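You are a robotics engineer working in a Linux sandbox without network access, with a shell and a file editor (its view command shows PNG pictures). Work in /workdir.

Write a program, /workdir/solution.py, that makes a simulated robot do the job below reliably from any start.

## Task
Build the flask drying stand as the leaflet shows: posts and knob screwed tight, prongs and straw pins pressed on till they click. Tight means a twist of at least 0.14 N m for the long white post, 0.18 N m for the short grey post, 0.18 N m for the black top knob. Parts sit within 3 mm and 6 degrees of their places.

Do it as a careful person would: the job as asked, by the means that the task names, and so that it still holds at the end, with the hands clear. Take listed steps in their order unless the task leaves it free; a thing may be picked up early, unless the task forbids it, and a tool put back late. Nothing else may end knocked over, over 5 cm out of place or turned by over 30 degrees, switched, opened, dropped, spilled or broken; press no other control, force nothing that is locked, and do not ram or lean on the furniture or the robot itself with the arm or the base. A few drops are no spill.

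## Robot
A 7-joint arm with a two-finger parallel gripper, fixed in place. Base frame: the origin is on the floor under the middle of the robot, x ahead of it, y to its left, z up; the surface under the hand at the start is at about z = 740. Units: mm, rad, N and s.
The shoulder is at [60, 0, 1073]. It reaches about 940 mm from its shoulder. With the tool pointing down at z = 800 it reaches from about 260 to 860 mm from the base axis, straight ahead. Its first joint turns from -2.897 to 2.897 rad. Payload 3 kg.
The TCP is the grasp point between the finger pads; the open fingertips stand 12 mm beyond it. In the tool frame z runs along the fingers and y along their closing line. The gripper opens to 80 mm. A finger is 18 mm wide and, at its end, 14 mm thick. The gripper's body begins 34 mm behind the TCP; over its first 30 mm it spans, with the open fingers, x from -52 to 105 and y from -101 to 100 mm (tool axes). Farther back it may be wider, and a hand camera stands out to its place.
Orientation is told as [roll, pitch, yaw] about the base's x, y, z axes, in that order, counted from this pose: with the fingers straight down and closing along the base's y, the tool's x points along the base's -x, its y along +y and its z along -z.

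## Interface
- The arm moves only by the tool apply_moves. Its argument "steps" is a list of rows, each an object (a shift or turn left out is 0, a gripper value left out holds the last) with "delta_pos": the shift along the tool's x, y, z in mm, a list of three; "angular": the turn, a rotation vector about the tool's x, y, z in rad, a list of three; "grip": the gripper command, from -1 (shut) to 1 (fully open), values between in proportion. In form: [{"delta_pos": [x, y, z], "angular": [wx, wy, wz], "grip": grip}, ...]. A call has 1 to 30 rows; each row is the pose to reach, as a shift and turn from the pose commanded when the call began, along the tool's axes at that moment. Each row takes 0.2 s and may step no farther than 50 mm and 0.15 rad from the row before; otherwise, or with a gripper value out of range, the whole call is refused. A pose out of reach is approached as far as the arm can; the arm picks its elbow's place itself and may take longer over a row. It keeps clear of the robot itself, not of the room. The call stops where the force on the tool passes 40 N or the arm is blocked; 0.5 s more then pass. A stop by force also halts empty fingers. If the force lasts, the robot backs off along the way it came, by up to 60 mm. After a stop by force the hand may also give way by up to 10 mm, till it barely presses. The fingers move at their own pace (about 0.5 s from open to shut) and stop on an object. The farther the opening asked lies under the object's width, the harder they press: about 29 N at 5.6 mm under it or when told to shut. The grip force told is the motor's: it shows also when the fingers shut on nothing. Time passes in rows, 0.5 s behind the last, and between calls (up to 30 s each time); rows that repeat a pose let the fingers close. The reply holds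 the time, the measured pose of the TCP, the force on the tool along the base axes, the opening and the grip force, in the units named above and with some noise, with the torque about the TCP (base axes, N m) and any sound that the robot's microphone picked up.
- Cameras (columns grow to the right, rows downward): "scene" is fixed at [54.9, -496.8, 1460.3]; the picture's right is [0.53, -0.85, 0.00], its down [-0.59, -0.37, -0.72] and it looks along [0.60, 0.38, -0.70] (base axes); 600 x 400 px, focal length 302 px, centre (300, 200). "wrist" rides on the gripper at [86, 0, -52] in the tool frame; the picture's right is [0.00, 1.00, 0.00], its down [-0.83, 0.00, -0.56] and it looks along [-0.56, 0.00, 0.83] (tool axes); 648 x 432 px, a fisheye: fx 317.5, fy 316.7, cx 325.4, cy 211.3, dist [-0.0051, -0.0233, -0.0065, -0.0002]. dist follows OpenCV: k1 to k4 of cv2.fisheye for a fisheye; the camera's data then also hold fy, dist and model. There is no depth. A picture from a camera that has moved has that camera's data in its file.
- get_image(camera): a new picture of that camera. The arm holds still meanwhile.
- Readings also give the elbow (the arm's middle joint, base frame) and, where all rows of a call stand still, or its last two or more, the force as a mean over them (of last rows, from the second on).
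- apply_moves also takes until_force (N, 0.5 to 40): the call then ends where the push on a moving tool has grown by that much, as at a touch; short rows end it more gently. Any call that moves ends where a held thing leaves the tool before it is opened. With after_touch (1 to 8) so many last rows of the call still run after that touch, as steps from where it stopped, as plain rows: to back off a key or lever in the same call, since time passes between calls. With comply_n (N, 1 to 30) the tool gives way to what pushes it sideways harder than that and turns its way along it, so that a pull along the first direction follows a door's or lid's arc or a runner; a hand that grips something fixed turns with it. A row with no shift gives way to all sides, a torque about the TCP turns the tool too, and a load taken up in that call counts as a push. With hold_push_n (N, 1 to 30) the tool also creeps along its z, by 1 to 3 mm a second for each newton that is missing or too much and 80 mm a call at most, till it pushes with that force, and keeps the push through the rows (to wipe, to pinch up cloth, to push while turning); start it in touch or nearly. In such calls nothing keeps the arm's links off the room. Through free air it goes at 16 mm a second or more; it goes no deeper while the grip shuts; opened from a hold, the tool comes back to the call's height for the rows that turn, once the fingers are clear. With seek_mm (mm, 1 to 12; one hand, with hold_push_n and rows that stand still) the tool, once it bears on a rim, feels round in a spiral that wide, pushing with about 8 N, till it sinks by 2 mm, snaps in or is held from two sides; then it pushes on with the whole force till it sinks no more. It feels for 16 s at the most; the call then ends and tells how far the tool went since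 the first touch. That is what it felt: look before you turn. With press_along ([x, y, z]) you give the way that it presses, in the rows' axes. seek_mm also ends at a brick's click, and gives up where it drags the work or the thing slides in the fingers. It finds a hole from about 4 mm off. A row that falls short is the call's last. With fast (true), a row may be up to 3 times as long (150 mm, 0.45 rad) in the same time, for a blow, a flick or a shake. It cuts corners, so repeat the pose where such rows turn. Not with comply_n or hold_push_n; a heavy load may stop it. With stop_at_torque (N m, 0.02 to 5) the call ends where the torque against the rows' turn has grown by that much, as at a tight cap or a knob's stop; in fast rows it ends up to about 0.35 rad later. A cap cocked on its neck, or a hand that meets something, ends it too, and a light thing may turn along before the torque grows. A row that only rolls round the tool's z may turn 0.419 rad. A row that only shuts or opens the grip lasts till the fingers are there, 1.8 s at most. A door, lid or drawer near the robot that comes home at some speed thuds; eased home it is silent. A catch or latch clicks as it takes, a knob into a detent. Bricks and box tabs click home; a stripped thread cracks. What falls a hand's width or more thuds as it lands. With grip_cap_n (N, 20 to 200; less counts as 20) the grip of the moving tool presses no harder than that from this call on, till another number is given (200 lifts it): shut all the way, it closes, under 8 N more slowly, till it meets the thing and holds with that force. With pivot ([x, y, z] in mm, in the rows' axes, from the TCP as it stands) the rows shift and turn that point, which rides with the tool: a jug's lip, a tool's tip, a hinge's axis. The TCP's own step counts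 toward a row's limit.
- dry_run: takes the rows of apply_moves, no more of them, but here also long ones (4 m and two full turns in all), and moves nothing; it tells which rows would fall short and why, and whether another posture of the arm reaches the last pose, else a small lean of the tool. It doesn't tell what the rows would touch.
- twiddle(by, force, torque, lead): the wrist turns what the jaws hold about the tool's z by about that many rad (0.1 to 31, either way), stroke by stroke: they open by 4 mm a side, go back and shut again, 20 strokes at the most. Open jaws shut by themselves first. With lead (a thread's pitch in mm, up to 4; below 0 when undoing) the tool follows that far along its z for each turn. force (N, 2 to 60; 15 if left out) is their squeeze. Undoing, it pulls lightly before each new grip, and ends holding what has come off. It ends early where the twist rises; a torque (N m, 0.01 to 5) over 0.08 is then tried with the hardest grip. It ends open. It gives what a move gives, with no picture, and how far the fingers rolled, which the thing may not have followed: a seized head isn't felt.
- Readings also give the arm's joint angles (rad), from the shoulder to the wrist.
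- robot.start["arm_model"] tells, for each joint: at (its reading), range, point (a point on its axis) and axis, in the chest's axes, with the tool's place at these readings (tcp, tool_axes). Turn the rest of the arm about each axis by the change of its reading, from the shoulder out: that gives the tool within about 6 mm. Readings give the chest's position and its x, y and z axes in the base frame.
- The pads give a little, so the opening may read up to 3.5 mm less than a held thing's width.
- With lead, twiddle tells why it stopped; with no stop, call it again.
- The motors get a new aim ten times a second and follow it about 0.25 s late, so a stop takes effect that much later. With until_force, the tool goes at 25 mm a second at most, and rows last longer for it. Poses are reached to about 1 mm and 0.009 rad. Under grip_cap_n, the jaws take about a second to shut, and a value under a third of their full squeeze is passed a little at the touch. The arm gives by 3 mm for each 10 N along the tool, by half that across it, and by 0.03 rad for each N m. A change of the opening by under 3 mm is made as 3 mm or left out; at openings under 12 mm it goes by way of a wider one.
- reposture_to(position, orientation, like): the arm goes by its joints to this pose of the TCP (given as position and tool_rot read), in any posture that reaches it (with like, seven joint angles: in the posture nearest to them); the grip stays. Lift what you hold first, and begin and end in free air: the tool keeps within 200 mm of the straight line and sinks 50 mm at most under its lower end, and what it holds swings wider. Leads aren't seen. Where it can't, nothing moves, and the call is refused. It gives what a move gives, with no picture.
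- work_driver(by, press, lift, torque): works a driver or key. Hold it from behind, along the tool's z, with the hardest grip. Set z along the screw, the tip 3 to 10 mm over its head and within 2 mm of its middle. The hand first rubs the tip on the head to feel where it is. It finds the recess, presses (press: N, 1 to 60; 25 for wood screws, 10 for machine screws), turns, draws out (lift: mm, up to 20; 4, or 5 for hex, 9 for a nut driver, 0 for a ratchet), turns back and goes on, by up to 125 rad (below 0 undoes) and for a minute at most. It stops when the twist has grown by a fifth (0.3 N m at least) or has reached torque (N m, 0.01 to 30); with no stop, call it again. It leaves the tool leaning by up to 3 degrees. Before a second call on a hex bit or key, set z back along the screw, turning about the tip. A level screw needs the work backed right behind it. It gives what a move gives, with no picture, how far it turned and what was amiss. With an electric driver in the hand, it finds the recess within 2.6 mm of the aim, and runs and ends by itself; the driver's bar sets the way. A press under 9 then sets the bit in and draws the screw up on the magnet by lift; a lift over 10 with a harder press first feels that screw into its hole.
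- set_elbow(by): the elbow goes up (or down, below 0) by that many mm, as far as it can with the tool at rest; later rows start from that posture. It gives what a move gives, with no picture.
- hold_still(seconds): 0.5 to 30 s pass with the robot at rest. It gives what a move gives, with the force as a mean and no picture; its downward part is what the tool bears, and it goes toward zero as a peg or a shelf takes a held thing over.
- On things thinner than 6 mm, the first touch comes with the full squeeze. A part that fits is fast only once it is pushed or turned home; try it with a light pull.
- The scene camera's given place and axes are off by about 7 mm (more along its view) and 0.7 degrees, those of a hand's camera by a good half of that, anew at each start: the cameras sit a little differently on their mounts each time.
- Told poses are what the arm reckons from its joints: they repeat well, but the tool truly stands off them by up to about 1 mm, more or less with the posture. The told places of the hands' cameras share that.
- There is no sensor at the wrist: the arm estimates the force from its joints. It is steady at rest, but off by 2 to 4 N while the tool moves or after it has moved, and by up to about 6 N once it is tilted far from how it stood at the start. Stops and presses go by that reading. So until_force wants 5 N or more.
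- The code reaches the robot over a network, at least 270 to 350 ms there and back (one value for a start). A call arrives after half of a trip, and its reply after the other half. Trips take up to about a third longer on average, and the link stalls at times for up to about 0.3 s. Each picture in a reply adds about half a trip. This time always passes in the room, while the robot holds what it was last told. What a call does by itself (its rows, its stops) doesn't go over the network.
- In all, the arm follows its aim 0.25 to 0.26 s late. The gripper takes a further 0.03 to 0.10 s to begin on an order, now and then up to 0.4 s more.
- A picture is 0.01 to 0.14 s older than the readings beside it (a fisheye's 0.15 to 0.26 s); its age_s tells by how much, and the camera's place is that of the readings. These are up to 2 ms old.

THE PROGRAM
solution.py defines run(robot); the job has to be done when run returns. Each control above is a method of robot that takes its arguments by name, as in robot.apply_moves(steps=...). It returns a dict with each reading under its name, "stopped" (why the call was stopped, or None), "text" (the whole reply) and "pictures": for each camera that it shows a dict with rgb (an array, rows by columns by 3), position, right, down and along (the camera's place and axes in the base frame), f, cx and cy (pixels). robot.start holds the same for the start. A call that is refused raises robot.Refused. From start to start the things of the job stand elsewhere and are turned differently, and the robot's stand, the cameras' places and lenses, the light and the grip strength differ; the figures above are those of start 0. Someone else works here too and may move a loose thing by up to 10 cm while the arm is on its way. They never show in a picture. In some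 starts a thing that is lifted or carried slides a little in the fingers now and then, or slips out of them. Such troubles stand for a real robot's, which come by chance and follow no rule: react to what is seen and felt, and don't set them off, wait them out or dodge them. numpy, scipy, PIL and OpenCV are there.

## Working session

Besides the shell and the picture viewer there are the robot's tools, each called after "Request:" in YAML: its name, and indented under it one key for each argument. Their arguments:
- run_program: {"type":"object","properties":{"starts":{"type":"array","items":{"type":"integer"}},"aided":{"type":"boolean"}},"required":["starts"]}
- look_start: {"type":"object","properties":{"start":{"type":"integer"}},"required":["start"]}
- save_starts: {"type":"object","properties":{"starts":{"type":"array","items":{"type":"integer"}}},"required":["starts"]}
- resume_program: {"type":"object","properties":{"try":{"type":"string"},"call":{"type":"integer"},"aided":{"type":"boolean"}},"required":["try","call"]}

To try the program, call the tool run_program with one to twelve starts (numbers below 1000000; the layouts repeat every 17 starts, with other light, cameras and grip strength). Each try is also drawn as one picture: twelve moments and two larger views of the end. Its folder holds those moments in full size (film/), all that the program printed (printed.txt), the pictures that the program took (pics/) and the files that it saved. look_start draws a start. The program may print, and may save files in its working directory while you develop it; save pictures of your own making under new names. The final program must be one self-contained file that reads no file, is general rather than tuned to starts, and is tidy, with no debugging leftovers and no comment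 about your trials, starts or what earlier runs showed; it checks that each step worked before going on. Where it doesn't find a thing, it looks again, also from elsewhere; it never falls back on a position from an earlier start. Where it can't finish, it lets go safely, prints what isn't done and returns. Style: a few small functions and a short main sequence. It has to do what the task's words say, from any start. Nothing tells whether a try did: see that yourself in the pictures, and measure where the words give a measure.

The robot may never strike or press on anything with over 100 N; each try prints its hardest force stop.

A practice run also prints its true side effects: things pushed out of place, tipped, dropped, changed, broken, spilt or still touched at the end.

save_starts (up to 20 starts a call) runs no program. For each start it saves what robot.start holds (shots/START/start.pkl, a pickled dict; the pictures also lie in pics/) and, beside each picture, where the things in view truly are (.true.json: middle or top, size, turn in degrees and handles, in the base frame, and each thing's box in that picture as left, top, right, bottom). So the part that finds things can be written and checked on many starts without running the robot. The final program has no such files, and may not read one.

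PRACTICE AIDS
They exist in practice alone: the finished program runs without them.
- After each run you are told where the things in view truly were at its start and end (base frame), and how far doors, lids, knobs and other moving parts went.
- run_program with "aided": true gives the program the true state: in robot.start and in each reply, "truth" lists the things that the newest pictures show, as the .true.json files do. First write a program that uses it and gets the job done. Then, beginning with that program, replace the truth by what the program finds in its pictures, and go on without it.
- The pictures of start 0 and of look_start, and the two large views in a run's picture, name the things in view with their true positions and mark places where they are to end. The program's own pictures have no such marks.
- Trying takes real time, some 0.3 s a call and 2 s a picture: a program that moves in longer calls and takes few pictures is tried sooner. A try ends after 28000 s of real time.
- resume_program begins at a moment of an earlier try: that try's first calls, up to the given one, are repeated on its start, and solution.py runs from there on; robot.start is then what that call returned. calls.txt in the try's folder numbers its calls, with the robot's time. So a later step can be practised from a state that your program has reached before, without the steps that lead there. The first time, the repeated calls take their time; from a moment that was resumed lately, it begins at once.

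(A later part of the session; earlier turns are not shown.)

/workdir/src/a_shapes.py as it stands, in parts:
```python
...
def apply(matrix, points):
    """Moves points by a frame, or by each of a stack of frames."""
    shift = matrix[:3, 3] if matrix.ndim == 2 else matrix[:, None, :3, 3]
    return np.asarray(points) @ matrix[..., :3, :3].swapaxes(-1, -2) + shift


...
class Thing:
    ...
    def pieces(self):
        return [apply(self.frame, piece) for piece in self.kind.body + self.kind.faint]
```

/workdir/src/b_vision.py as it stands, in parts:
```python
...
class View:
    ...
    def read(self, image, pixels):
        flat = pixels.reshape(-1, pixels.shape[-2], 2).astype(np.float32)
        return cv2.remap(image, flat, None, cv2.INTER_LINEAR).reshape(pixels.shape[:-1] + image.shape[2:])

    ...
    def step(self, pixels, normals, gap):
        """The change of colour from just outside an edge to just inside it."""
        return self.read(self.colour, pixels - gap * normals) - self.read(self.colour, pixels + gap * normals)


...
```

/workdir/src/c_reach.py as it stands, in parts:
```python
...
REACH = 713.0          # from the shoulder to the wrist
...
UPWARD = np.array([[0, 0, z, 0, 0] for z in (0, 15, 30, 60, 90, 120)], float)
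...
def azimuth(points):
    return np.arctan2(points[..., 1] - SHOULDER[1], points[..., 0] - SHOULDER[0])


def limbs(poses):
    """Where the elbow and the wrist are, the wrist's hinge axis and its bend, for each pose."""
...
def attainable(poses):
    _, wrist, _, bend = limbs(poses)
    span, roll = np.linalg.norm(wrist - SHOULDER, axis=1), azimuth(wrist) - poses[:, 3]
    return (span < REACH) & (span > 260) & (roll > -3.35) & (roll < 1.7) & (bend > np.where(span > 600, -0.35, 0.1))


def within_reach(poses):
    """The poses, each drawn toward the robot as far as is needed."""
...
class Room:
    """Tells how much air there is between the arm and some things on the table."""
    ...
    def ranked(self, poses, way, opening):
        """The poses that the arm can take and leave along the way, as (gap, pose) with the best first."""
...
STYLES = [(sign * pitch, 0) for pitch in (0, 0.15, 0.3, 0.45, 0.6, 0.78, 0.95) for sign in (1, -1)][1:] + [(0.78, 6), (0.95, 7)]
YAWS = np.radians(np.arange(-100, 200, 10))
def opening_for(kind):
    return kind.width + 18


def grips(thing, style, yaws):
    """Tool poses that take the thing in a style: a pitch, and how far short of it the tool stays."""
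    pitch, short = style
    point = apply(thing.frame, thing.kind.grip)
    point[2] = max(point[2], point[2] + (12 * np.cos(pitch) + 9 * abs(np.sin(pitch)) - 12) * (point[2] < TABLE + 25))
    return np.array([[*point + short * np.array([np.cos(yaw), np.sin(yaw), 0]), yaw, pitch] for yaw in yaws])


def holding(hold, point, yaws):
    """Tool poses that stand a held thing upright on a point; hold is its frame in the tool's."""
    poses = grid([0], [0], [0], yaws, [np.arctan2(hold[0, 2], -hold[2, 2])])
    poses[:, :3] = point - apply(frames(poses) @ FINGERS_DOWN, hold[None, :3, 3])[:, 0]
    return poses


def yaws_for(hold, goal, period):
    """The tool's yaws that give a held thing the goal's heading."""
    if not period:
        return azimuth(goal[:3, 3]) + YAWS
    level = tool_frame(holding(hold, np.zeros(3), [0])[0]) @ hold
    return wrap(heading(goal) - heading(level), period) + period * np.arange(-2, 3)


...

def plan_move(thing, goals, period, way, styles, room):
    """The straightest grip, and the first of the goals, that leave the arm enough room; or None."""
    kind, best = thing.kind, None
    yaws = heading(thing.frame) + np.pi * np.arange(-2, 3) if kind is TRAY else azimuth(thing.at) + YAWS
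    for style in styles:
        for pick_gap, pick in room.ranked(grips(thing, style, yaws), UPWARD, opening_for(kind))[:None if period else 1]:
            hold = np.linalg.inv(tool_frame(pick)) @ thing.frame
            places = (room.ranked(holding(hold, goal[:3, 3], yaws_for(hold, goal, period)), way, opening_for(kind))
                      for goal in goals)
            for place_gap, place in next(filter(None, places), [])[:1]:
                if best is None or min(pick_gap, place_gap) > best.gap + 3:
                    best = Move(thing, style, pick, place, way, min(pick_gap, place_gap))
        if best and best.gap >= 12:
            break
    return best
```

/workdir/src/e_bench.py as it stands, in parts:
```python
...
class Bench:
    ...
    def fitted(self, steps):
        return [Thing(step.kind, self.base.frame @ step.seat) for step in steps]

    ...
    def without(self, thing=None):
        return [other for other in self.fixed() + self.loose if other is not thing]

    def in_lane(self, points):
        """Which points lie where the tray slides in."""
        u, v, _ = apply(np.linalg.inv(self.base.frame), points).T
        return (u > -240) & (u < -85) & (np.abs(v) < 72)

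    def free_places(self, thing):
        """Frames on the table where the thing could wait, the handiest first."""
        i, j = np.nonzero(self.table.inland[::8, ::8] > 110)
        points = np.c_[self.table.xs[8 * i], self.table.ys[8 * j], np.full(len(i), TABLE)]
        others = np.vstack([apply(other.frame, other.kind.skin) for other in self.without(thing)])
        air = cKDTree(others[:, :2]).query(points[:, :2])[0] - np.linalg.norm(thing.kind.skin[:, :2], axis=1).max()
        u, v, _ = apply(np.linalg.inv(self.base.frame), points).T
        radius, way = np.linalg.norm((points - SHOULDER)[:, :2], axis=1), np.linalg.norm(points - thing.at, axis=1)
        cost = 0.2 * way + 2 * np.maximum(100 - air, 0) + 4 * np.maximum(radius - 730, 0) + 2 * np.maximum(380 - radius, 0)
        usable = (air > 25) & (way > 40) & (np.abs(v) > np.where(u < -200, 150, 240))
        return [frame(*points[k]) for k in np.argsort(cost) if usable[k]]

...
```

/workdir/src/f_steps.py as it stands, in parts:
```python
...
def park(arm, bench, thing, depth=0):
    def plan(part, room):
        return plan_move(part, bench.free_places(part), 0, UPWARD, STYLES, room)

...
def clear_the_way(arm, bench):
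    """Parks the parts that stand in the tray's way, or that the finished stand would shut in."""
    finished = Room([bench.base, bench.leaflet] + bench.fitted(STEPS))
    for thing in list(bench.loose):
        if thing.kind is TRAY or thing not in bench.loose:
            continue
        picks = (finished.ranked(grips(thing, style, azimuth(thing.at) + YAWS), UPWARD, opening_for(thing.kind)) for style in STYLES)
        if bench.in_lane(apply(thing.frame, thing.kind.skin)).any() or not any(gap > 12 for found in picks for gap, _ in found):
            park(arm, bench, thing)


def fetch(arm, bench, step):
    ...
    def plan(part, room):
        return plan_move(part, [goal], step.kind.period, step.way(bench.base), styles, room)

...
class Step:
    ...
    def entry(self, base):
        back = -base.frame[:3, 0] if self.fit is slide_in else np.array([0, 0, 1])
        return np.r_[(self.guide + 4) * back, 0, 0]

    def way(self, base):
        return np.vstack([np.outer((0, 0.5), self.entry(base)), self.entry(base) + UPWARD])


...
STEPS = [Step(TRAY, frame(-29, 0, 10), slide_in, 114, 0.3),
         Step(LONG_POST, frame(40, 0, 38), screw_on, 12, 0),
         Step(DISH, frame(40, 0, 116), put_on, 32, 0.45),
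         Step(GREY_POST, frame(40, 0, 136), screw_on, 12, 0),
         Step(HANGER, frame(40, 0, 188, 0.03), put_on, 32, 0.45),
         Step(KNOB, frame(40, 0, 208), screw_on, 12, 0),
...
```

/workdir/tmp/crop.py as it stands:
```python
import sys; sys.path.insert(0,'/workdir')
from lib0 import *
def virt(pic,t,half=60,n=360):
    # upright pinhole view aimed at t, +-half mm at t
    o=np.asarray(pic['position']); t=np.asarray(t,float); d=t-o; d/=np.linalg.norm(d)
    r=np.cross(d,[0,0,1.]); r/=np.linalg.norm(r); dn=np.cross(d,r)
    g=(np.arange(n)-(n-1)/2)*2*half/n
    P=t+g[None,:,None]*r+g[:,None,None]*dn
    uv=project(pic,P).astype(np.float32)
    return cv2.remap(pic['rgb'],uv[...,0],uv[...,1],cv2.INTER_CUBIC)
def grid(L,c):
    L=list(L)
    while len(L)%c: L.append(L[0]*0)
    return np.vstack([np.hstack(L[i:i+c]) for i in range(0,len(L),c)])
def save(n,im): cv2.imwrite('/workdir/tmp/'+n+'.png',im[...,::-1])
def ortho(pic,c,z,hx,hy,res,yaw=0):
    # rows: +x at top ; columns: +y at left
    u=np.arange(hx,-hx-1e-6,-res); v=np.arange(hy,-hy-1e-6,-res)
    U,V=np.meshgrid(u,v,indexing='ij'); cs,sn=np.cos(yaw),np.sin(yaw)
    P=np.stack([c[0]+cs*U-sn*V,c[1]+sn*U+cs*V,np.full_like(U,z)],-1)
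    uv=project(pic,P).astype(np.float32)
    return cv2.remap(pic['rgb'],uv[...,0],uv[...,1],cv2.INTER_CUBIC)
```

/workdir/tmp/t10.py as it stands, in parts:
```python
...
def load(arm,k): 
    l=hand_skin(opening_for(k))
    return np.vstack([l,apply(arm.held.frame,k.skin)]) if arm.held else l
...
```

```bash
cd /workdir && python - <<'E'
c=open('src/c_reach.py').read()
c=c.replace('''    _, wrist, _, bend = limbs(poses)
    span, roll = np.linalg.norm(wrist - SHOULDER, axis=1), azimuth(wrist) - poses[:, 3]
    return (span < REACH) & (span > 260) & (roll > -3.35) & (roll < 1.7) & (bend > np.where(span > 600, -0.35, 0.1))
''','''    _, wrist, _, bend = limbs(poses)
    span, roll = np.linalg.norm(wrist - SHOULDER, axis=1), azimuth(wrist) - poses[:, 3]
    inward, sideways = np.sin(poses[:, 4]) * [np.cos(roll), np.sin(roll)]
    return ((span > 260) & (span < REACH) & (roll > -3.35) & (roll < 1.7) & (inward < 0.45) & (np.abs(sideways) < 0.45)
            & (bend > np.where(np.abs(sideways) < 0.15, -0.35, 0.25)))
''')
c=c.replace("def plan_move(thing, goals, period, way, styles, room):","def plan_move(thing, room, goals, goal_room, period, way, styles):")
c=c.replace("places = (room.ranked(holding(hold, goal[:3, 3], yaws_for(hold, goal, period)), way, opening_for(kind))","places = (goal_room.ranked(holding(hold, goal[:3, 3], yaws_for(hold, goal, period)), way, opening_for(kind))")
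open('src/c_reach.py','w').write(c)
e=open('src/e_bench.py').read()
e=e.replace("self.table.inland[::8, ::8] > 110","self.table.inland[::8, ::8] > 140")
e=e.replace("cost = 0.2 * way + 2 * np.maximum(100 - air, 0)","cost = 0.3 * way + 2 * np.maximum(75 - air, 0)")
e=e.replace("usable = (air > 25) & (way > 40) &","usable = (air > 25) & (way > 40) & (points[:, 0] > 330) &")
open('src/e_bench.py','w').write(e)
f=open('src/f_steps.py').read()
f=f.replace("plan_move(part, bench.free_places(part), 0, UPWARD, STYLES, room)","plan_move(part, room, bench.free_places(part), Room(bench.without(part)), 0, UPWARD, STYLES)")
f=f.replace("plan_move(part, [goal], step.kind.period, step.way(bench.base), styles, room)","plan_move(part, room, [goal], room, step.kind.period, step.way(bench.base), styles)")
f=f.replace('''    """Parks the parts that stand in the tray's way, or that the finished stand would shut in."""
    finished = Room([bench.base, bench.leaflet] + bench.fitted(STEPS))
    for thing in list(bench.loose):
        if thing.kind is TRAY or thing not in bench.loose:
            continue
        picks = (finished.ranked(grips(thing, style, azimuth(thing.at) + YAWS), UPWARD, opening_for(thing.kind)) for style in STYLES)
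        if bench.in_lane(apply(thing.frame, thing.kind.skin)).any() or not any(gap > 12 for found in picks for gap, _ in found):
''','''    """Parks the parts that stand in the tray's way, or that the growing stand would shut in."""
    for thing in list(bench.loose):
        if thing.kind is TRAY or thing not in bench.loose:
            continue
        turn = max(k for k, step in enumerate(STEPS) if step.kind is thing.kind)
        later = Room([bench.base, bench.leaflet] + bench.fitted(STEPS[:turn]))
        picks = (later.ranked(grips(thing, style, azimuth(thing.at) + YAWS), UPWARD, opening_for(thing.kind)) for style in STYLES)
        if bench.in_lane(apply(thing.frame, thing.kind.skin)).any() or not any(gap > 10 for found in picks for gap, _ in found):
''')
f=f.replace("np.outer((0, 0.5), self.entry(base))","np.outer((0.1, 0.5), self.entry(base))")
open('src/f_steps.py','w').write(f)
E
cd tmp; timeout 570 python t10.py "[1,10,2,3,5,7]" > o1.txt 2>&1 & timeout 570 python t10.py "[4,6,8,9,11,12]" > o2.txt 2>&1; wait; cat o1.txt | head -75; grep -h -E "START|TROUBLE|PARK" o1.txt o2.txt | tail -n +24
```

```text
START 1 [725.03  80.72 740.  ]
   short grey post  [597. -15.] (0, 0) yaw   -2 -> -14 gap 25 PARK [432. -92.] h 818 t 4
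   prong tip        [585.  50.] (0, 0) yaw    5 -> -58 gap 14 PARK [ 408. -188.] h 825 t 5
   drip tray        [441. 309.] (0.15, 0) yaw  -28 -> 180 gap 14 h 825 t 8
   long white post  [ 828. -353.] (0.3, 0) yaw  125 -> -35 gap 25 PARK [ 600. -380.] h 869 t 8
   long white post  [ 600. -380.] (0, 0) yaw  -35 ->   7 gap 25 h 998 t 9
   lid dish         [ 556. -157.] (0, 0) yaw  -78 ->   7 gap 14 h 934 t 9
   short grey post  [432. -92.] (0, 0) yaw  -14 ->   7 gap 25 h 970 t 10
   seal hanger      [ 728. -346.] (0, 0) yaw  -27 ->  57 gap 17 h 1010 t 10
   top knob         [ 760. -195.] (0, 0) yaw  -16 ->   7 gap 13 h 1004 t 11
   brush cup        [607. 542.] (-0.6, 0) yaw   45 ->  -3 gap 15 h 929 t 15
   straw pin        [676. 320.] (-0.15, 0) yaw   27 ->  62 gap 18 h 955 t 17
   straw pin        [801. 307.] (0.15, 0) yaw  163 -> 103 gap 14 h 955 t 18
   flask prong      [ 710. -116.] (0, 0) yaw  -10 ->  77 gap 12 h 938 t 19
   flask prong      [481. 504.] (0, 0) yaw   50 -> 135 gap 14 h 938 t 19
   flask prong      [ 586. -286.] (0, 0) yaw  -28 ->  17 gap 25 h 939 t 19
   flask prong      [894. 384.] (0.95, 7) yaw  185 -> 196 gap 25 PARK [744. 340.] h 883 t 20
   flask prong      [744. 340.] (0, 0) yaw   26 -> -13 gap 25 h 938 t 20
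   prong tip        [ 806. -246.] (0, 0) yaw  -18 ->  37 gap 14 h 960 t 21
   prong tip        [615. 482.] (0, 0) yaw   41 -> -45 gap 14 h 960 t 21
   prong tip        [ 706. -246.] (0, 0) yaw  -21 ->   7 gap 14 h 960 t 21
   prong tip        [ 408. -188.] (0, 0) yaw  -28 ->  17 gap 14 h 960 t 22
START 10 [ 773.69 -219.67  740.  ]
   prong tip        [ 592. -208.] (0, 0) yaw   29 -> -28 gap 13 PARK [528. -68.] h 825 t 1
   prong tip        [ 560. -288.] (0, 0) yaw  -30 -> -50 gap 25 PARK [ 528. -548.] h 800 t 1
   flask prong      [ 904. -275.] (0.6, 0) yaw  142 -> -47 gap 25 PARK [624.  28.] h 933 t 4
   short grey post  [ 607. -117.] (0, 0) yaw  -12 ->  11 gap 25 PARK [576. 196.] h 943 t 5
   drip tray        [466.  56.] (0.15, 0) yaw  -81 ->   0 gap 6 h 825 t 5
   long white post  [ 816. -427.] (0.45, 0) yaw  131 -> -57 gap 25 PARK [ 432. -572.] h 894 t 6
   long white post  [ 432. -572.] (0, 0) yaw  -57 -> -16 gap 25 h 898 t 7
   lid dish         [ 485. -421.] (0, 0) yaw  -45 -> -16 gap 15 h 934 t 7
   short grey post  [576. 196.] (0, 0) yaw   11 -> -16 gap 25 h 970 t 8
   seal hanger      [ 655. -508.] (0, 0) yaw  -50 -> -13 gap 17 h 1010 t 8
   top knob         [ 608. -359.] (0, 0) yaw  -13 ->   4 gap 13 h 1004 t 8
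   brush cup        [854. -24.] (-0.45, 0) yaw  -32 ->  -8 gap 7 h 1029 t 11
   straw pin        [761.  -1.] (0, 0) yaw   20 ->-103 gap 14 h 980 t 12
   straw pin        [802.  46.] (0, 0) yaw    4 -> -44 gap 13 h 930 t 12
   flask prong      [ 638. -618.] (-0.3, 0) yaw  -47 ->  36 gap 15 h 938 t 13
   flask prong      [624.  28.] (0.15, 0) yaw   23 -> 142 gap 14 h 938 t 13
   flask prong      [666. 123.] (0, 0) yaw   11 ->  14 gap 25 h 1014 t 14
   flask prong      [798. 217.] (0, 0) yaw   16 -> -19 gap 25 h 938 t 14
   prong tip        [ 528. -548.] (0.15, 0) yaw  -50 -> 146 gap 7 h 961 t 15
   prong tip        [796.  92.] (0, 0) yaw    7 -> -38 gap 14 h 960 t 15
   prong tip        [528. -68.] (0, 0) yaw   -8 -> -16 gap 14 h 960 t 16
   prong tip        [ 785. -504.] (0.78, 6) yaw  155 -> 129 gap 10 PARK [ 600. -476.] h 800 t 16
   prong tip        [ 600. -476.] (0, 0) yaw  -41 ->  -9 gap 14 h 960 t 16
START 2 [723.91  80.64 740.  ]
   flask prong      [526. 147.] (0, 0) yaw   18 ->  39 gap 25 PARK [360. 244.] h 883 t 3
   drip tray        [523. 321.] (0, 0) yaw    9 ->   0 gap 10 h 875 t 3
   long white post  [ 599. -150.] (0, 0) yaw  -16 ->   7 gap 25 h 898 t 4
   lid dish         [ 509. -225.] (0, 0) yaw  -27 ->   7 gap 14 h 934 t 5
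   short grey post  [ 828. -391.] (0.45, 0) yaw  153 -> -79 gap 23 PARK [ 744. -236.] h 893 t 5
   short grey post  [ 744. -236.] (0, 0) yaw  -19 ->   7 gap 25 h 970 t 6
   seal hanger      [ 622. -306.] (0, 0) yaw  -29 ->   9 gap 17 h 1010 t 6
   top knob         [460.   7.] (0, 0) yaw    1 ->   7 gap 13 h 1004 t 6
   brush cup        [684. 497.] (-0.6, 0) yaw   39 ->  -3 gap 18 h 929 t 10
   straw pin        [656. 273.] (-0.15, 0) yaw   25 ->  62 gap 18 h 955 t 11
   straw pin        [711. 308.] (0, 0) yaw    5 -> -47 gap 13 h 930 t 12
   flask prong      [859. -25.] (0, 0) yaw   -2 ->  77 gap 12 h 964 t 13
   flask prong      [802. 308.] (0.15, 0) yaw  123 -> 135 gap 15 h 938 t 13
   flask prong      [ 895. -276.] (0.6, 0) yaw  132 -> 187 gap 25 h 938 t 13
   flask prong      [360. 244.] (0, 0) yaw   39 -> -13 gap 25 h 938 t 13
   prong tip        [ 737. -110.] (0.3, 0) yaw  -79 -> -33 gap 15 h 962 t 15
   prong tip        [497. 217.] (0, 0) yaw   26 -> -45 gap 14 h 960 t 15
   prong tip        [ 849. -204.] (0.15, 0) yaw  165 -> -13 gap 15 h 961 t 15
   prong tip        [474. 515.] (0, 0) yaw   51 ->  17 gap 14 h 960 t 16
START 3 [725.14 -19.06 740.  ]
   lid dish         [499. -88.] (0, 0) yaw  -11 -> -28 gap 25 PARK [ 408. -188.] h 800 t 0
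TROUBLE the prong tip cannot be reached
START 5 [ 725.71 -119.82  740.  ]
   prong tip        [578. -40.] (0, 0) yaw  -44 ->  90 gap 9 PARK [528. 172.] h 925 t 4
   flask prong      [ 848. -178.] (0.15, 0) yaw  137 -> -12 gap 25 PARK [ 672. -380.] h 933 t 7
   short grey post  [ 593. -148.] (0, 0) yaw  -15 -> -46 gap 25 PARK [ 336. -284.] h 818 t 7
   top knob         [503. -38.] (0, 0) yaw  -95 ->  34 gap 25 PARK [384. 220.] h 875 t 9
   flask prong      [564.  24.] (0, 0) yaw   43 ->  29 gap 25 PARK [624. 316.] h 1033 t 9
   flask prong      [564.  24.] (0, 0) yaw   43 ->  29 gap 25 PARK [624. 316.] h 1033 t 9
   flask prong      [581.  93.] (0, 0) yaw   10 ->  15 gap 25 PARK [600. 148.] h 883 t 10
   flask prong      [ 672. -380.] (0, 0) yaw   -2 -> -47 gap 25 PARK [ 480. -452.] h 908 t 11
   long white post  [ 765. -520.] (0.6, 0) yaw  114 ->  28 gap 25 PARK [ 672. -380.] h 844 t 12
   seal hanger      [ 825. -423.] (0.6, 0) yaw  141 -> 109 gap 13 PARK [ 696. -380.] h 800 t 14
START 7 [ 724.54 -120.41  740.  ]
   lid dish         [538. -26.] (0, 0) yaw    7 -> -43 gap 25 PARK [ 360. -284.] h 800 t 0
   prong tip        [ 537. -145.] (0, 0) yaw   -7 ->   7 gap 25 PARK [504.  52.] h 800 t 1
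   flask prong      [940. 189.] (0.78, 0) yaw  172 -> 190 gap 13 PARK [720. 244.] h 883 t 11
START 4 [725.06 -20.04 740.  ]
   flask prong      [564. -40.] (0, 0) yaw  -15 -> -31 gap 25 PARK [ 456. -236.] h 908 t 4
   top knob         [482. -53.] (0, 0) yaw  -37 ->  32 gap 25 PARK [408. 220.] h 800 t 5
   short grey post  [ 356. -164.] (0.15, 0) yaw  -29 -> -33 gap 25 PARK [ 336. -260.] h 818 t 7
START 6 [775.18 -70.58 740.  ]
   prong tip        [640. -70.] (0, 0) yaw   23 -> -32 gap 10 PARK [ 480. -260.] h 925 t 5
   prong tip        [533. -37.] (0, 0) yaw  -45 ->  28 gap 25 PARK [432. 196.] h 800 t 5
   flask prong      [ 609. -140.] (0, 0) yaw  -14 -> -29 gap 25 PARK [ 696. -356.] h 908 t 6
   flask prong      [ 835. -375.] (0.45, 0) yaw  114 -> -79 gap 25 PARK [ 624. -452.] h 1033 t 11
   flask prong      [ 696. -356.] (0, 0) yaw    1 -> -49 gap 25 PARK [ 648. -332.] h 883 t 13
   flask prong      [ 648. -332.] (0, 0) yaw  -49 -> -28 gap 25 PARK [ 696. -332.] h 883 t 14
   flask prong      [ 696. -332.] (0, 0) yaw  -28 -> -49 gap 25 PARK [ 648. -332.] h 883 t 15
   flask prong      [ 648. -332.] (0, 0) yaw  -49 -> -28 gap 25 PARK [ 696. -332.] h 883 t 17
TROUBLE the top knob cannot be reached
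START 8 [724.33  79.58 740.  ]
   straw pin        [590. 253.] (0, 0) yaw   46 ->  33 gap 25 PARK [504. 292.] h 850 t 6
   top knob         [599. 159.] (-0.15, 0) yaw   -4 ->  24 gap 15 PARK [408. 340.] h 875 t 8
   flask prong      [915. 307.] (0.95, 7) yaw  170 -> 200 gap 21 PARK [720. 388.] h 883 t 18
START 9 [ 726.35 -119.93  740.  ]
   flask prong      [ 712. -431.] (0, 0) yaw  -33 -> -69 gap 25 PARK [ 552. -404.] h 908 t 2
   prong tip        [ 791. -402.] (0.3, 0) yaw  121 -> -44 gap 23 PARK [ 576. -500.] h 800 t 2
TROUBLE the prong tip cannot be reached
START 11 [726.27 -18.71 740.  ]
   prong tip        [ 847. -250.] (0.3, 0) yaw  152 ->-121 gap 9 PARK [ 744. -260.] h 875 t 2
   flask prong      [590. -50.] (0, 0) yaw   -5 -> -28 gap 25 PARK [ 408. -188.] h 908 t 5
   short grey post  [861. -30.] (-0.15, 0) yaw   28 ->  10 gap 15 PARK [720. 244.] h 868 t 9
TROUBLE the top knob cannot be reached
START 12 [724.68  80.54 740.  ]
   short grey post  [552. 102.] (0, 0) yaw   12 ->  35 gap 25 PARK [408. 244.] h 818 t 2
TROUBLE the top knob cannot be reached
```

```bash
cd /workdir/tmp && cat >> dv.py <<'E'
K={k.name:k for k in PARTS+(BASE,LEAFLET)}
def world(s): return [Thing(K[n],f) for n,f in pickle.load(open(f'/workdir/tmp/w{s}.pkl','rb'))]
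def topview(W,title='',extra=None,sc=0.55):
    im=np.full((int(760*sc),int(1200*sc),3),255,np.uint8); c=W[0].at
    px=lambda P:np.c_[(c[1]+600-P[:,1])*sc,(c[0]+280-P[:,0])*sc].astype(np.int32)
    col={'light':(150,150,150),'dark':(0,0,0),'green':(40,130,60),'lime':(100,230,0),'orange':(255,130,0)}
    for t in W:
        for p in t.pieces(): cv2.fillConvexPoly(im,cv2.convexHull(px(p)),(80,80,255) if t.kind is PRONG else (220,220,160) if t.kind is LEAFLET else col[t.kind.colour])
    if extra is not None:
        for q in px(extra): cv2.circle(im,tuple(q),0,(255,0,0))
    cv2.circle(im,tuple(px(SHOULDER[None])[0]),int(795*sc),(255,0,0)); cv2.putText(im,title,(5,20),0,0.6,(0,0,0)); return im
E
python - <<'E'
from dv import *
save('a',tile([topview(world(s),str(s)) for s in (3,5,6,9,11,12)],3))
E
for s in 3 9 6 11 12; do grep -h -A30 "START $s " o1.txt o2.txt | awk '/TROUBLE/{print; exit} {print}' | tail -4; done
```

```text
START 3 [725.14 -19.06 740.  ]
   lid dish         [499. -88.] (0, 0) yaw  -11 -> -28 gap 25 PARK [ 408. -188.] h 800 t 0
TROUBLE the prong tip cannot be reached
START 9 [ 726.35 -119.93  740.  ]
   flask prong      [ 712. -431.] (0, 0) yaw  -33 -> -69 gap 25 PARK [ 552. -404.] h 908 t 2
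   prong tip        [ 791. -402.] (0.3, 0) yaw  121 -> -44 gap 23 PARK [ 576. -500.] h 800 t 2
TROUBLE the prong tip cannot be reached
   flask prong      [ 648. -332.] (0, 0) yaw  -49 -> -28 gap 25 PARK [ 696. -332.] h 883 t 14
   flask prong      [ 696. -332.] (0, 0) yaw  -28 -> -49 gap 25 PARK [ 648. -332.] h 883 t 15
   flask prong      [ 648. -332.] (0, 0) yaw  -49 -> -28 gap 25 PARK [ 696. -332.] h 883 t 17
TROUBLE the top knob cannot be reached
   prong tip        [ 847. -250.] (0.3, 0) yaw  152 ->-121 gap 9 PARK [ 744. -260.] h 875 t 2
   flask prong      [590. -50.] (0, 0) yaw   -5 -> -28 gap 25 PARK [ 408. -188.] h 908 t 5
   short grey post  [861. -30.] (-0.15, 0) yaw   28 ->  10 gap 15 PARK [720. 244.] h 868 t 9
TROUBLE the top knob cannot be reached
START 12 [724.68  80.54 740.  ]
   short grey post  [552. 102.] (0, 0) yaw   12 ->  35 gap 25 PARK [408. 244.] h 818 t 2
TROUBLE the top knob cannot be reached
```

View /workdir/tmp/a.png

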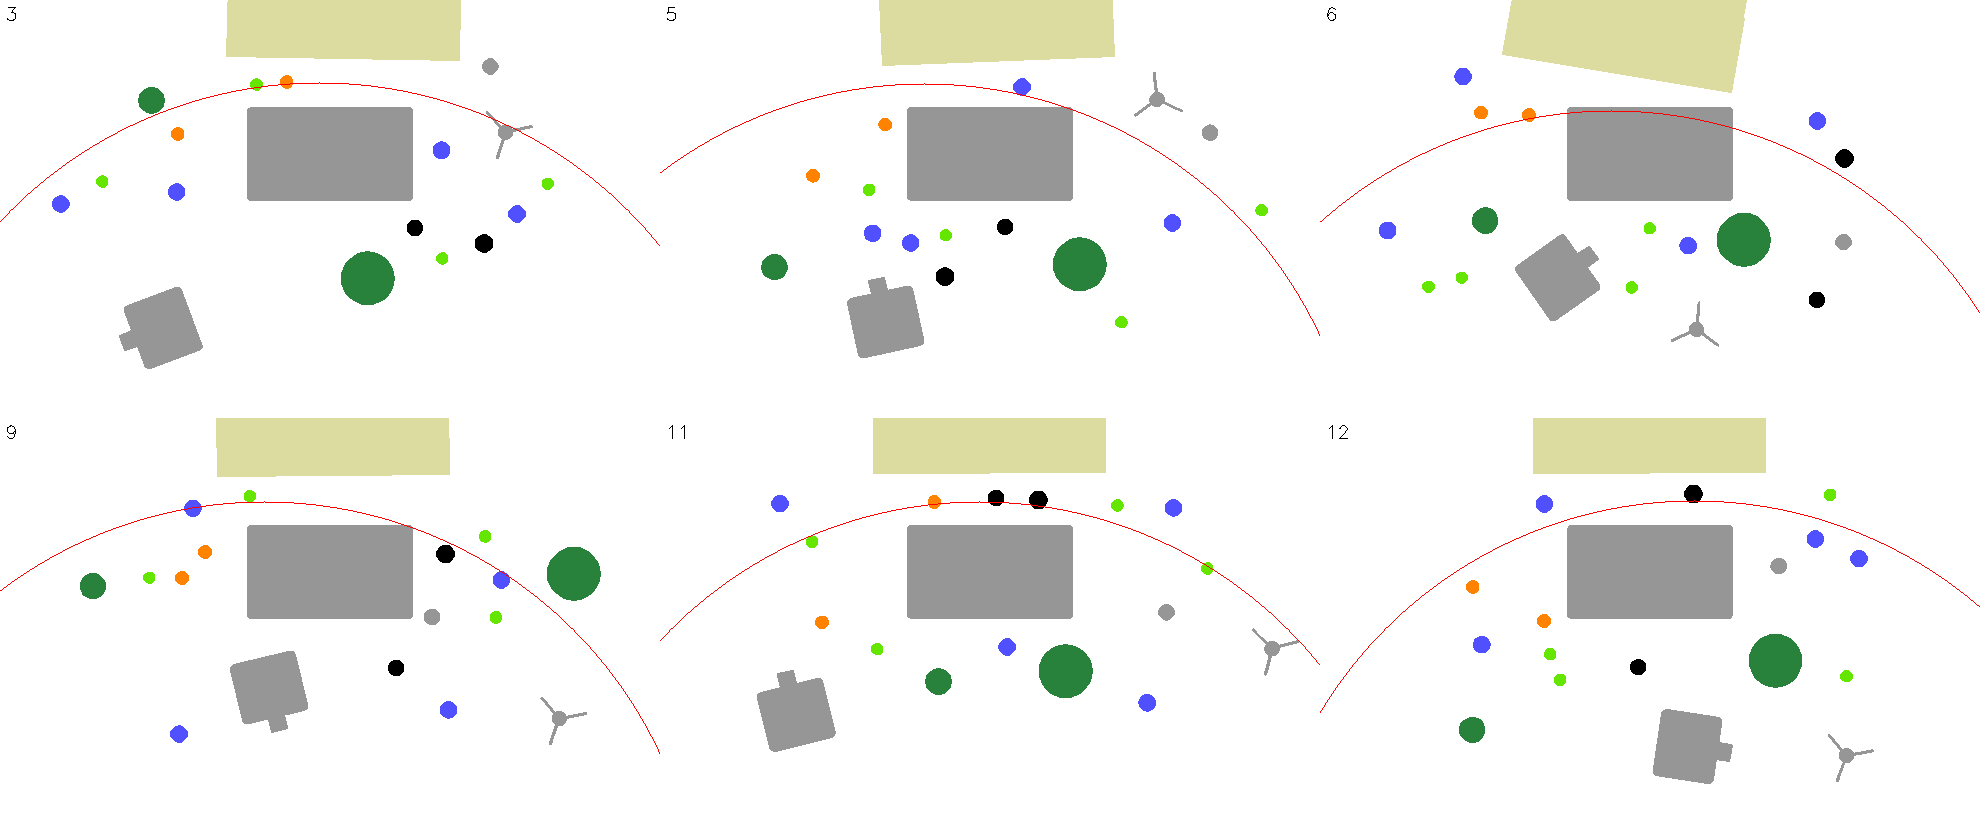

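```bash
cd /workdir && wc -l src/*.py && cat src/a_shapes.py src/c_reach.py
```

```text
  174 src/a_shapes.py
  272 src/b_vision.py
  169 src/c_reach.py
   89 src/d_arm.py
  102 src/e_bench.py
  284 src/f_steps.py
 1090 total
"""Builds the flask drying stand from its loose parts, guided by the wrist camera and by feel.

Lengths are in mm, angles in rad. A tool pose is (x, y, z, yaw, pitch); a frame is a 4 x 4 matrix.
"""
from dataclasses import dataclass, field
from functools import cached_property, lru_cache
from itertools import product

import cv2
import numpy as np
from scipy import ndimage
from scipy.optimize import least_squares, linear_sum_assignment
from scipy.spatial import ConvexHull, cKDTree
from scipy.spatial.transform import Rotation

TABLE = 740.0
SHOULDER = np.array([60.0, 0.0, 1073.0])
FINGERS_DOWN = np.diag([-1.0, 1.0, -1.0, 1.0])


class Trouble(Exception):
    """Something did not go as planned."""


# ---------------------------------------------------------------- frames

def frames(rows):
    """One frame for each row of (x, y, z, yaw, pitch) or (x, y, z, yaw, pitch, roll)."""
    result = np.tile(np.eye(4), (len(rows), 1, 1))
    result[:, :3, :3] = Rotation.from_euler("ZYX"[:rows.shape[1] - 3], rows[:, 3:]).as_matrix()
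    result[:, :3, 3] = rows[:, :3]
    return result


def frame(x=0.0, y=0.0, z=0.0, yaw=0.0, pitch=0.0, roll=0.0):
    return frames(np.array([[x, y, z, yaw, pitch, roll]], float))[0]


def tool_frame(pose):
    return frame(*pose) @ FINGERS_DOWN


def apply(matrix, points):
    """Moves points by a frame, or by each of a stack of frames."""
    shift = matrix[:3, 3] if matrix.ndim == 2 else matrix[:, None, :3, 3]
    return np.asarray(points) @ matrix[..., :3, :3].swapaxes(-1, -2) + shift


def heading(matrix):
    return np.arctan2(matrix[1, 0], matrix[0, 0])


def wrap(angle, period=2 * np.pi):
    return (angle + period / 2) % period - period / 2


def grid(*axes):
    return np.stack(np.meshgrid(*axes, indexing="ij"), -1).reshape(-1, len(axes)).astype(float)


# ---------------------------------------------------------------- shapes, as convex pieces

def lathe(*profile):
    """A piece turned about z from (radius, height) pairs."""
    turn = np.linspace(0, 2 * np.pi, 32, endpoint=False)
    return np.vstack([np.c_[r * np.cos(turn), r * np.sin(turn), np.full(32, z)] for r, z in profile])


def slab(xs, ys, zs, rounding=0.0):
    corners = grid((xs[0] + rounding, xs[1] - rounding), (ys[0] + rounding, ys[1] - rounding), zs)
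    return (corners[:, None] + lathe((rounding, 0))[::2]).reshape(-1, 3) if rounding else corners


def wire(start, end, radius):
    ball = np.array([d for d in product((-1, 0, 1), repeat=3) if any(d)])
    ball = radius * ball / np.linalg.norm(ball, axis=1)[:, None]
    return np.vstack([ball + start, ball + end])


def thrice(piece):
    return [apply(frame(yaw=k * 2 * np.pi / 3), piece) for k in range(3)]


def skin(pieces, spacing):
    """Points all over the surface of the pieces."""
    found = []
    for piece in pieces:
        planes = ConvexHull(piece).equations
        points = grid(*[np.linspace(a, b, int((b - a) / spacing) + 2) for a, b in zip(piece.min(0), piece.max(0))])
        outside = points @ planes[:, :3].T + planes[:, 3]
        depth = outside.max(1)
        found.append((points - depth[:, None] * planes[outside.argmax(1), :3])[np.abs(depth) < spacing / 2])
    return np.vstack(found)


def fingers(opening):
    pad = slab((-9, 9), (0, 14), (-10, 12))
    knuckle = np.vstack([grid((-10, 10), (7, 16), (0,)), grid((-14, 14), (10, 44), (-28, -45))])
    return [(piece + [0, opening / 2, 0]) * [1, side, 1] for piece in (pad, knuckle) for side in (-1, 1)]


PALM = slab((-34, 34), (-103, 103), (-50, -33))
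HOUSING = [slab((-34, 34), (-103, 103), (-130, -33)), slab((-61, -25), (-51, 51), (-110, -49)),
           slab((25, 120), (-21, 21), (-125, -34)), lathe((52, -130), (52, -250))]


@dataclass(eq=False)
class Kind:
    name: str
    colour: str
    body: list                                    # pieces whose outline shows well
    faint: list = field(default_factory=list)     # pieces that are hard to see, such as chrome
    marks: list = field(default_factory=list)     # flat dark patches
    period: float = 0.0                           # turn after which it looks the same; 0 if round
    grip: tuple = (0.0, 0.0, 0.0)                 # where the fingers take it
    width: float = 0.0                            # its thickness there

    @cached_property
    def radius(self):
        return np.abs(self.body[0][:, :2]).max()

    @cached_property
    def skin(self):
        return skin(self.body + self.faint, 6)


def post(shoulder):
    return dict(body=[lathe((14, 0), (14, 13), (11, 17.5)), lathe((11, 14), (11, shoulder - 0.5))],
                faint=[lathe((4, shoulder), (4, shoulder + 32))], grip=(0, 0, shoulder + 1), width=22)


STUDS = [(40, 0), (-58, 56), (-58, -56), (45, 112), (45, -112), (-45, 112), (-45, -112)]
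BASE = Kind("base", "light", [slab((-84.7, 84.7), (-149.4, 149.4), (0, 37.2), 6.3)],
            [lathe((4, 38), (4, 51)) + [*stud, 0] for stud in STUDS] + [lathe((28, 38), (28, 50)) + [-50, 0, 0]],
            marks=[slab((-17.8, 16), (y - 1.05, y + 1.05), (37.9,)) for y in range(-54, 55, 9)], period=2 * np.pi)
LEAFLET = Kind("leaflet", "light", [np.vstack([slab((0, 1), (-211, 211), (0,)), slab((135, 136), (-211, 211), (267,))])],
               [np.vstack([slab((8, 200), (-208, 208), (0,)), slab((138, 139), (-208, 208), (262,))])], period=2 * np.pi)
TRAY = Kind("drip tray", "light",
            [np.vstack([slab((-55.2, 55.2), (-61, 61), (17,), 8.5), slab((-53.3, 53.3), (-59.5, 59.5), (3,), 8.5)]),
             slab((-80.2, -54), (-15, 15), (1, 19), 1)], period=2 * np.pi, grip=(-68, 0, 17), width=30)
LONG_POST = Kind("long white post", "light", **post(78))
GREY_POST = Kind("short grey post", "dark", **post(52))
DISH = Kind("lid dish", "green", [lathe((43.3, 0), (48.1, 9.3)), lathe((13, 0), (13, 20))], marks=[lathe((4.4, 20))],
            grip=(0, 0, 17), width=26)
HANGER = Kind("seal hanger", "light", [lathe((13, 0), (13, 20))] + thrice(wire((-13, 0, 3), (-40.5, 0, 3), 1.8))
              + thrice(wire((-40.5, 0, 3), (-48.5, 0, 16.6), 1.8)), marks=[lathe((4.4, 20))], period=2 * np.pi / 3,
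              grip=(0, 0, 20.5), width=26)
KNOB = Kind("top knob", "dark", [lathe((15.2, 0), (16, 16), (12, 21.5))], grip=(0, 0, 15), width=32)
CUP = Kind("brush cup", "green", [lathe((23, 0), (23, 71.5))], grip=(0, 0, 60), width=46)
PIN = Kind("straw pin", "orange", [lathe((11, 0), (11.4, 15.3), (3, 20))], [lathe((2, 20), (2, 100))],
           grip=(0, 0, 85), width=4)
PRONG = Kind("flask prong", "light", [lathe((14.8, 0), (15, 12.7), (7, 18))],
             [lathe((6, 18), (6, 127)), lathe((4, 127), (4, 139))], grip=(0, 0, 118), width=12)
TIP = Kind("prong tip", "lime", [lathe((9.6, 0), (10.3, 6), (10.3, 16), (6.6, 21.8), (3, 24))],
           grip=(0, 0, 14), width=21)
PARTS = (TRAY, DISH, TIP, PIN, LONG_POST, HANGER, PRONG, GREY_POST, KNOB, CUP)    # the easiest to see first

# Each colour against the table, as log red/green, log blue/green and log brightness.
COLOURS = {"light": (0.14, -0.11, 0.4), "dark": (0.11, -0.09, -0.5), "green": (-0.1, -0.3, 0.0),
           "lime": (-0.25, -0.95, 0.0), "orange": (0.7, -0.65, -0.1)}


@dataclass(eq=False)
class Thing:
    kind: Kind
    frame: np.ndarray

    @property
    def at(self):
        return self.frame[:3, 3]

    def pieces(self):
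        return [apply(self.frame, piece) for piece in self.kind.body + self.kind.faint]



# ---------------------------------------------------------------- reach and room

REACH = 713.0          # from the shoulder to the wrist
TIGHT, ROOMY = 6.0, 16.0
UPWARD = np.array([[0, 0, z, 0, 0] for z in (0, 15, 30, 60, 90, 120)], float)


def unit(vectors):
    return vectors / np.linalg.norm(vectors, axis=-1, keepdims=True)


def azimuth(points):
    return np.arctan2(points[..., 1] - SHOULDER[1], points[..., 0] - SHOULDER[0])


def limbs(poses):
    """Where the elbow and the wrist are, the wrist's hinge axis and its bend, for each pose."""
    along = (frames(poses) @ FINGERS_DOWN)[:, :3, 2]
    flange = poses[:, :3] - 207 * along - SHOULDER
    hinge = unit(np.cross(along, flange))
    wrist = flange - 88 * np.cross(hinge, along)
    span = np.minimum(np.linalg.norm(wrist, axis=1), 719)[:, None]
    ahead = unit(wrist)
    up = unit([0, 0, 1] - ahead * ahead[:, 2:])
    part = (span ** 2 + 326.6 ** 2 - 392.8 ** 2) / (2 * span)
    elbow = part * ahead + np.sqrt(np.maximum(326.6 ** 2 - part ** 2, 0)) * up
    forearm = unit(unit(wrist - elbow) - 0.21 * up)
    bend = np.arctan2((np.cross(along, forearm) * hinge).sum(1), (along * forearm).sum(1))
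    return elbow + SHOULDER, wrist + SHOULDER, hinge, bend


def attainable(poses):
    _, wrist, _, bend = limbs(poses)
    span, roll = np.linalg.norm(wrist - SHOULDER, axis=1), azimuth(wrist) - poses[:, 3]
    inward, sideways = np.sin(poses[:, 4]) * [np.cos(roll), np.sin(roll)]
    return ((span > 260) & (span < REACH) & (roll > -3.35) & (roll < 1.7) & (inward < 0.45) & (np.abs(sideways) < 0.45)
            & (bend > np.where(np.abs(sideways) < 0.15, -0.35, 0.25)))


def within_reach(poses):
    """The poses, each drawn toward the robot as far as is needed."""
    poses = np.array(poses, float)
    for _ in range(3):
        wrist = limbs(poses)[1] - SHOULDER
        poses[:, :2] -= np.maximum(np.linalg.norm(wrist, axis=1) - REACH, 0)[:, None] * unit(wrist[:, :2])
    return poses


def between(start, end, stride):
    """Poses on the straight way to the end, at most stride apart; a stride of 42 also turns 0.13 rad."""
    count = max(np.linalg.norm(end[:3] - start[:3]), 323 * np.linalg.norm(end[3:] - start[3:])) / stride
    return np.linspace(start, end, int(count) + 2)[1:]


@lru_cache
def hand_skin(opening):
    return np.vstack([skin(HOUSING, 9), skin(fingers(opening), 5)])


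class Room:
    """Tells how much air there is between the arm and some things on the table."""

    def __init__(self, things):
        points = np.vstack([apply(thing.frame, thing.kind.skin) for thing in things])
        self.tree, self.top = cKDTree(points, balanced_tree=False), points[:, 2].max()

    def distances(self, points, limit):
        found = np.full(points.shape[:-1], float(limit))
        near = points[..., 2] < self.top + limit
        found[near] = np.minimum(self.tree.query(points[near], distance_upper_bound=limit)[0], limit)
        return found

    def gaps(self, poses, load):
        """The least gap at each pose, for the forearm and for the points of load in the tool's frame."""
        elbow, wrist, hinge, _ = limbs(poses)
        balls = np.stack([wrist + share * (elbow - wrist) + side * hinge
                          for share, side in product((0, 0.15, 0.3, 0.45, 0.7, 1), (-45, 0, 45))], 1)
        points = apply(frames(poses) @ FINGERS_DOWN, load)
        gaps = np.minimum(self.distances(points, 25).min(1), self.distances(balls, 90).min(1) - 65)
        return np.where(points[..., 2].min(1) > TABLE + 1, gaps, 0)

    def gaps_along(self, poses, way, load):
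        swept = within_reach((poses[:, None] + way).reshape(-1, 5))
        return self.gaps(swept, load).reshape(len(poses), -1).min(1)

    def ranked(self, poses, way, opening):
        """The poses that the arm can take and leave along the way, as (gap, pose) with the best first."""
        poses = poses[attainable(poses) & attainable(poses + way[1])] if len(poses) else poses
        if not len(poses):
            return []
        gaps = self.gaps_along(poses, way, hand_skin(opening))
        order = np.argsort(1.5 * np.abs(poses[:, 3] - azimuth(poses)) - gaps)
        return [(gaps[k], poses[k]) for k in order if gaps[k] >= TIGHT]

    def route(self, start, end, load):
        """Up, across and down, as low as it can be done with air to spare."""
        for height in np.arange(max(start[2], end[2], TABLE + 60), 1250, 25):
            first, last = (np.r_[pose[:2], height, pose[3:]] for pose in (start, end))
            across = within_reach(np.vstack([first, between(first, last, 20)]))
            lowest = apply(frames(across) @ FINGERS_DOWN, load)[..., 2].min()
            if lowest > TABLE + 20 and self.gaps(across, load).min() >= ROOMY:
                return first, last
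        raise Trouble("no free way for the arm")


# ---------------------------------------------------------------- choosing how to take and place a part

STYLES = [(sign * pitch, 0) for pitch in (0, 0.15, 0.3, 0.45, 0.6, 0.78, 0.95) for sign in (1, -1)][1:] + [(0.78, 6), (0.95, 7)]
YAWS = np.radians(np.arange(-100, 200, 10))


def opening_for(kind):
    return kind.width + 18


def grips(thing, style, yaws):
    """Tool poses that take the thing in a style: a pitch, and how far short of it the tool stays."""
    pitch, short = style
    point = apply(thing.frame, thing.kind.grip)
    point[2] = max(point[2], point[2] + (12 * np.cos(pitch) + 9 * abs(np.sin(pitch)) - 12) * (point[2] < TABLE + 25))
    return np.array([[*point + short * np.array([np.cos(yaw), np.sin(yaw), 0]), yaw, pitch] for yaw in yaws])


def holding(hold, point, yaws):
    """Tool poses that stand a held thing upright on a point; hold is its frame in the tool's."""
    poses = grid([0], [0], [0], yaws, [np.arctan2(hold[0, 2], -hold[2, 2])])
    poses[:, :3] = point - apply(frames(poses) @ FINGERS_DOWN, hold[None, :3, 3])[:, 0]
    return poses


def yaws_for(hold, goal, period):
    """The tool's yaws that give a held thing the goal's heading."""
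    if not period:
        return azimuth(goal[:3, 3]) + YAWS
    level = tool_frame(holding(hold, np.zeros(3), [0])[0]) @ hold
    return wrap(heading(goal) - heading(level), period) + period * np.arange(-2, 3)


@dataclass
class Move:
    thing: Thing
    style: tuple
    pick: np.ndarray
    place: np.ndarray
    way: np.ndarray
    gap: float

    def hindered_by(self, other):
        room, hand = Room([other]), hand_skin(opening_for(self.thing.kind))
        return min(room.gaps_along(self.pick[None], UPWARD, hand), room.gaps_along(self.place[None], self.way, hand)) < 12


def plan_move(thing, room, goals, goal_room, period, way, styles):
    """The straightest grip, and the first of the goals, that leave the arm enough room; or None."""
    kind, best = thing.kind, None
    yaws = heading(thing.frame) + np.pi * np.arange(-2, 3) if kind is TRAY else azimuth(thing.at) + YAWS
    for style in styles:
        for pick_gap, pick in room.ranked(grips(thing, style, yaws), UPWARD, opening_for(kind))[:None if period else 1]:
            hold = np.linalg.inv(tool_frame(pick)) @ thing.frame
            places = (goal_room.ranked(holding(hold, goal[:3, 3], yaws_for(hold, goal, period)), way, opening_for(kind))
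                      for goal in goals)
            for place_gap, place in next(filter(None, places), [])[:1]:
                if best is None or min(pick_gap, place_gap) > best.gap + 3:
                    best = Move(thing, style, pick, place, way, min(pick_gap, place_gap))
        if best and best.gap >= 12:
            break
    return best
```

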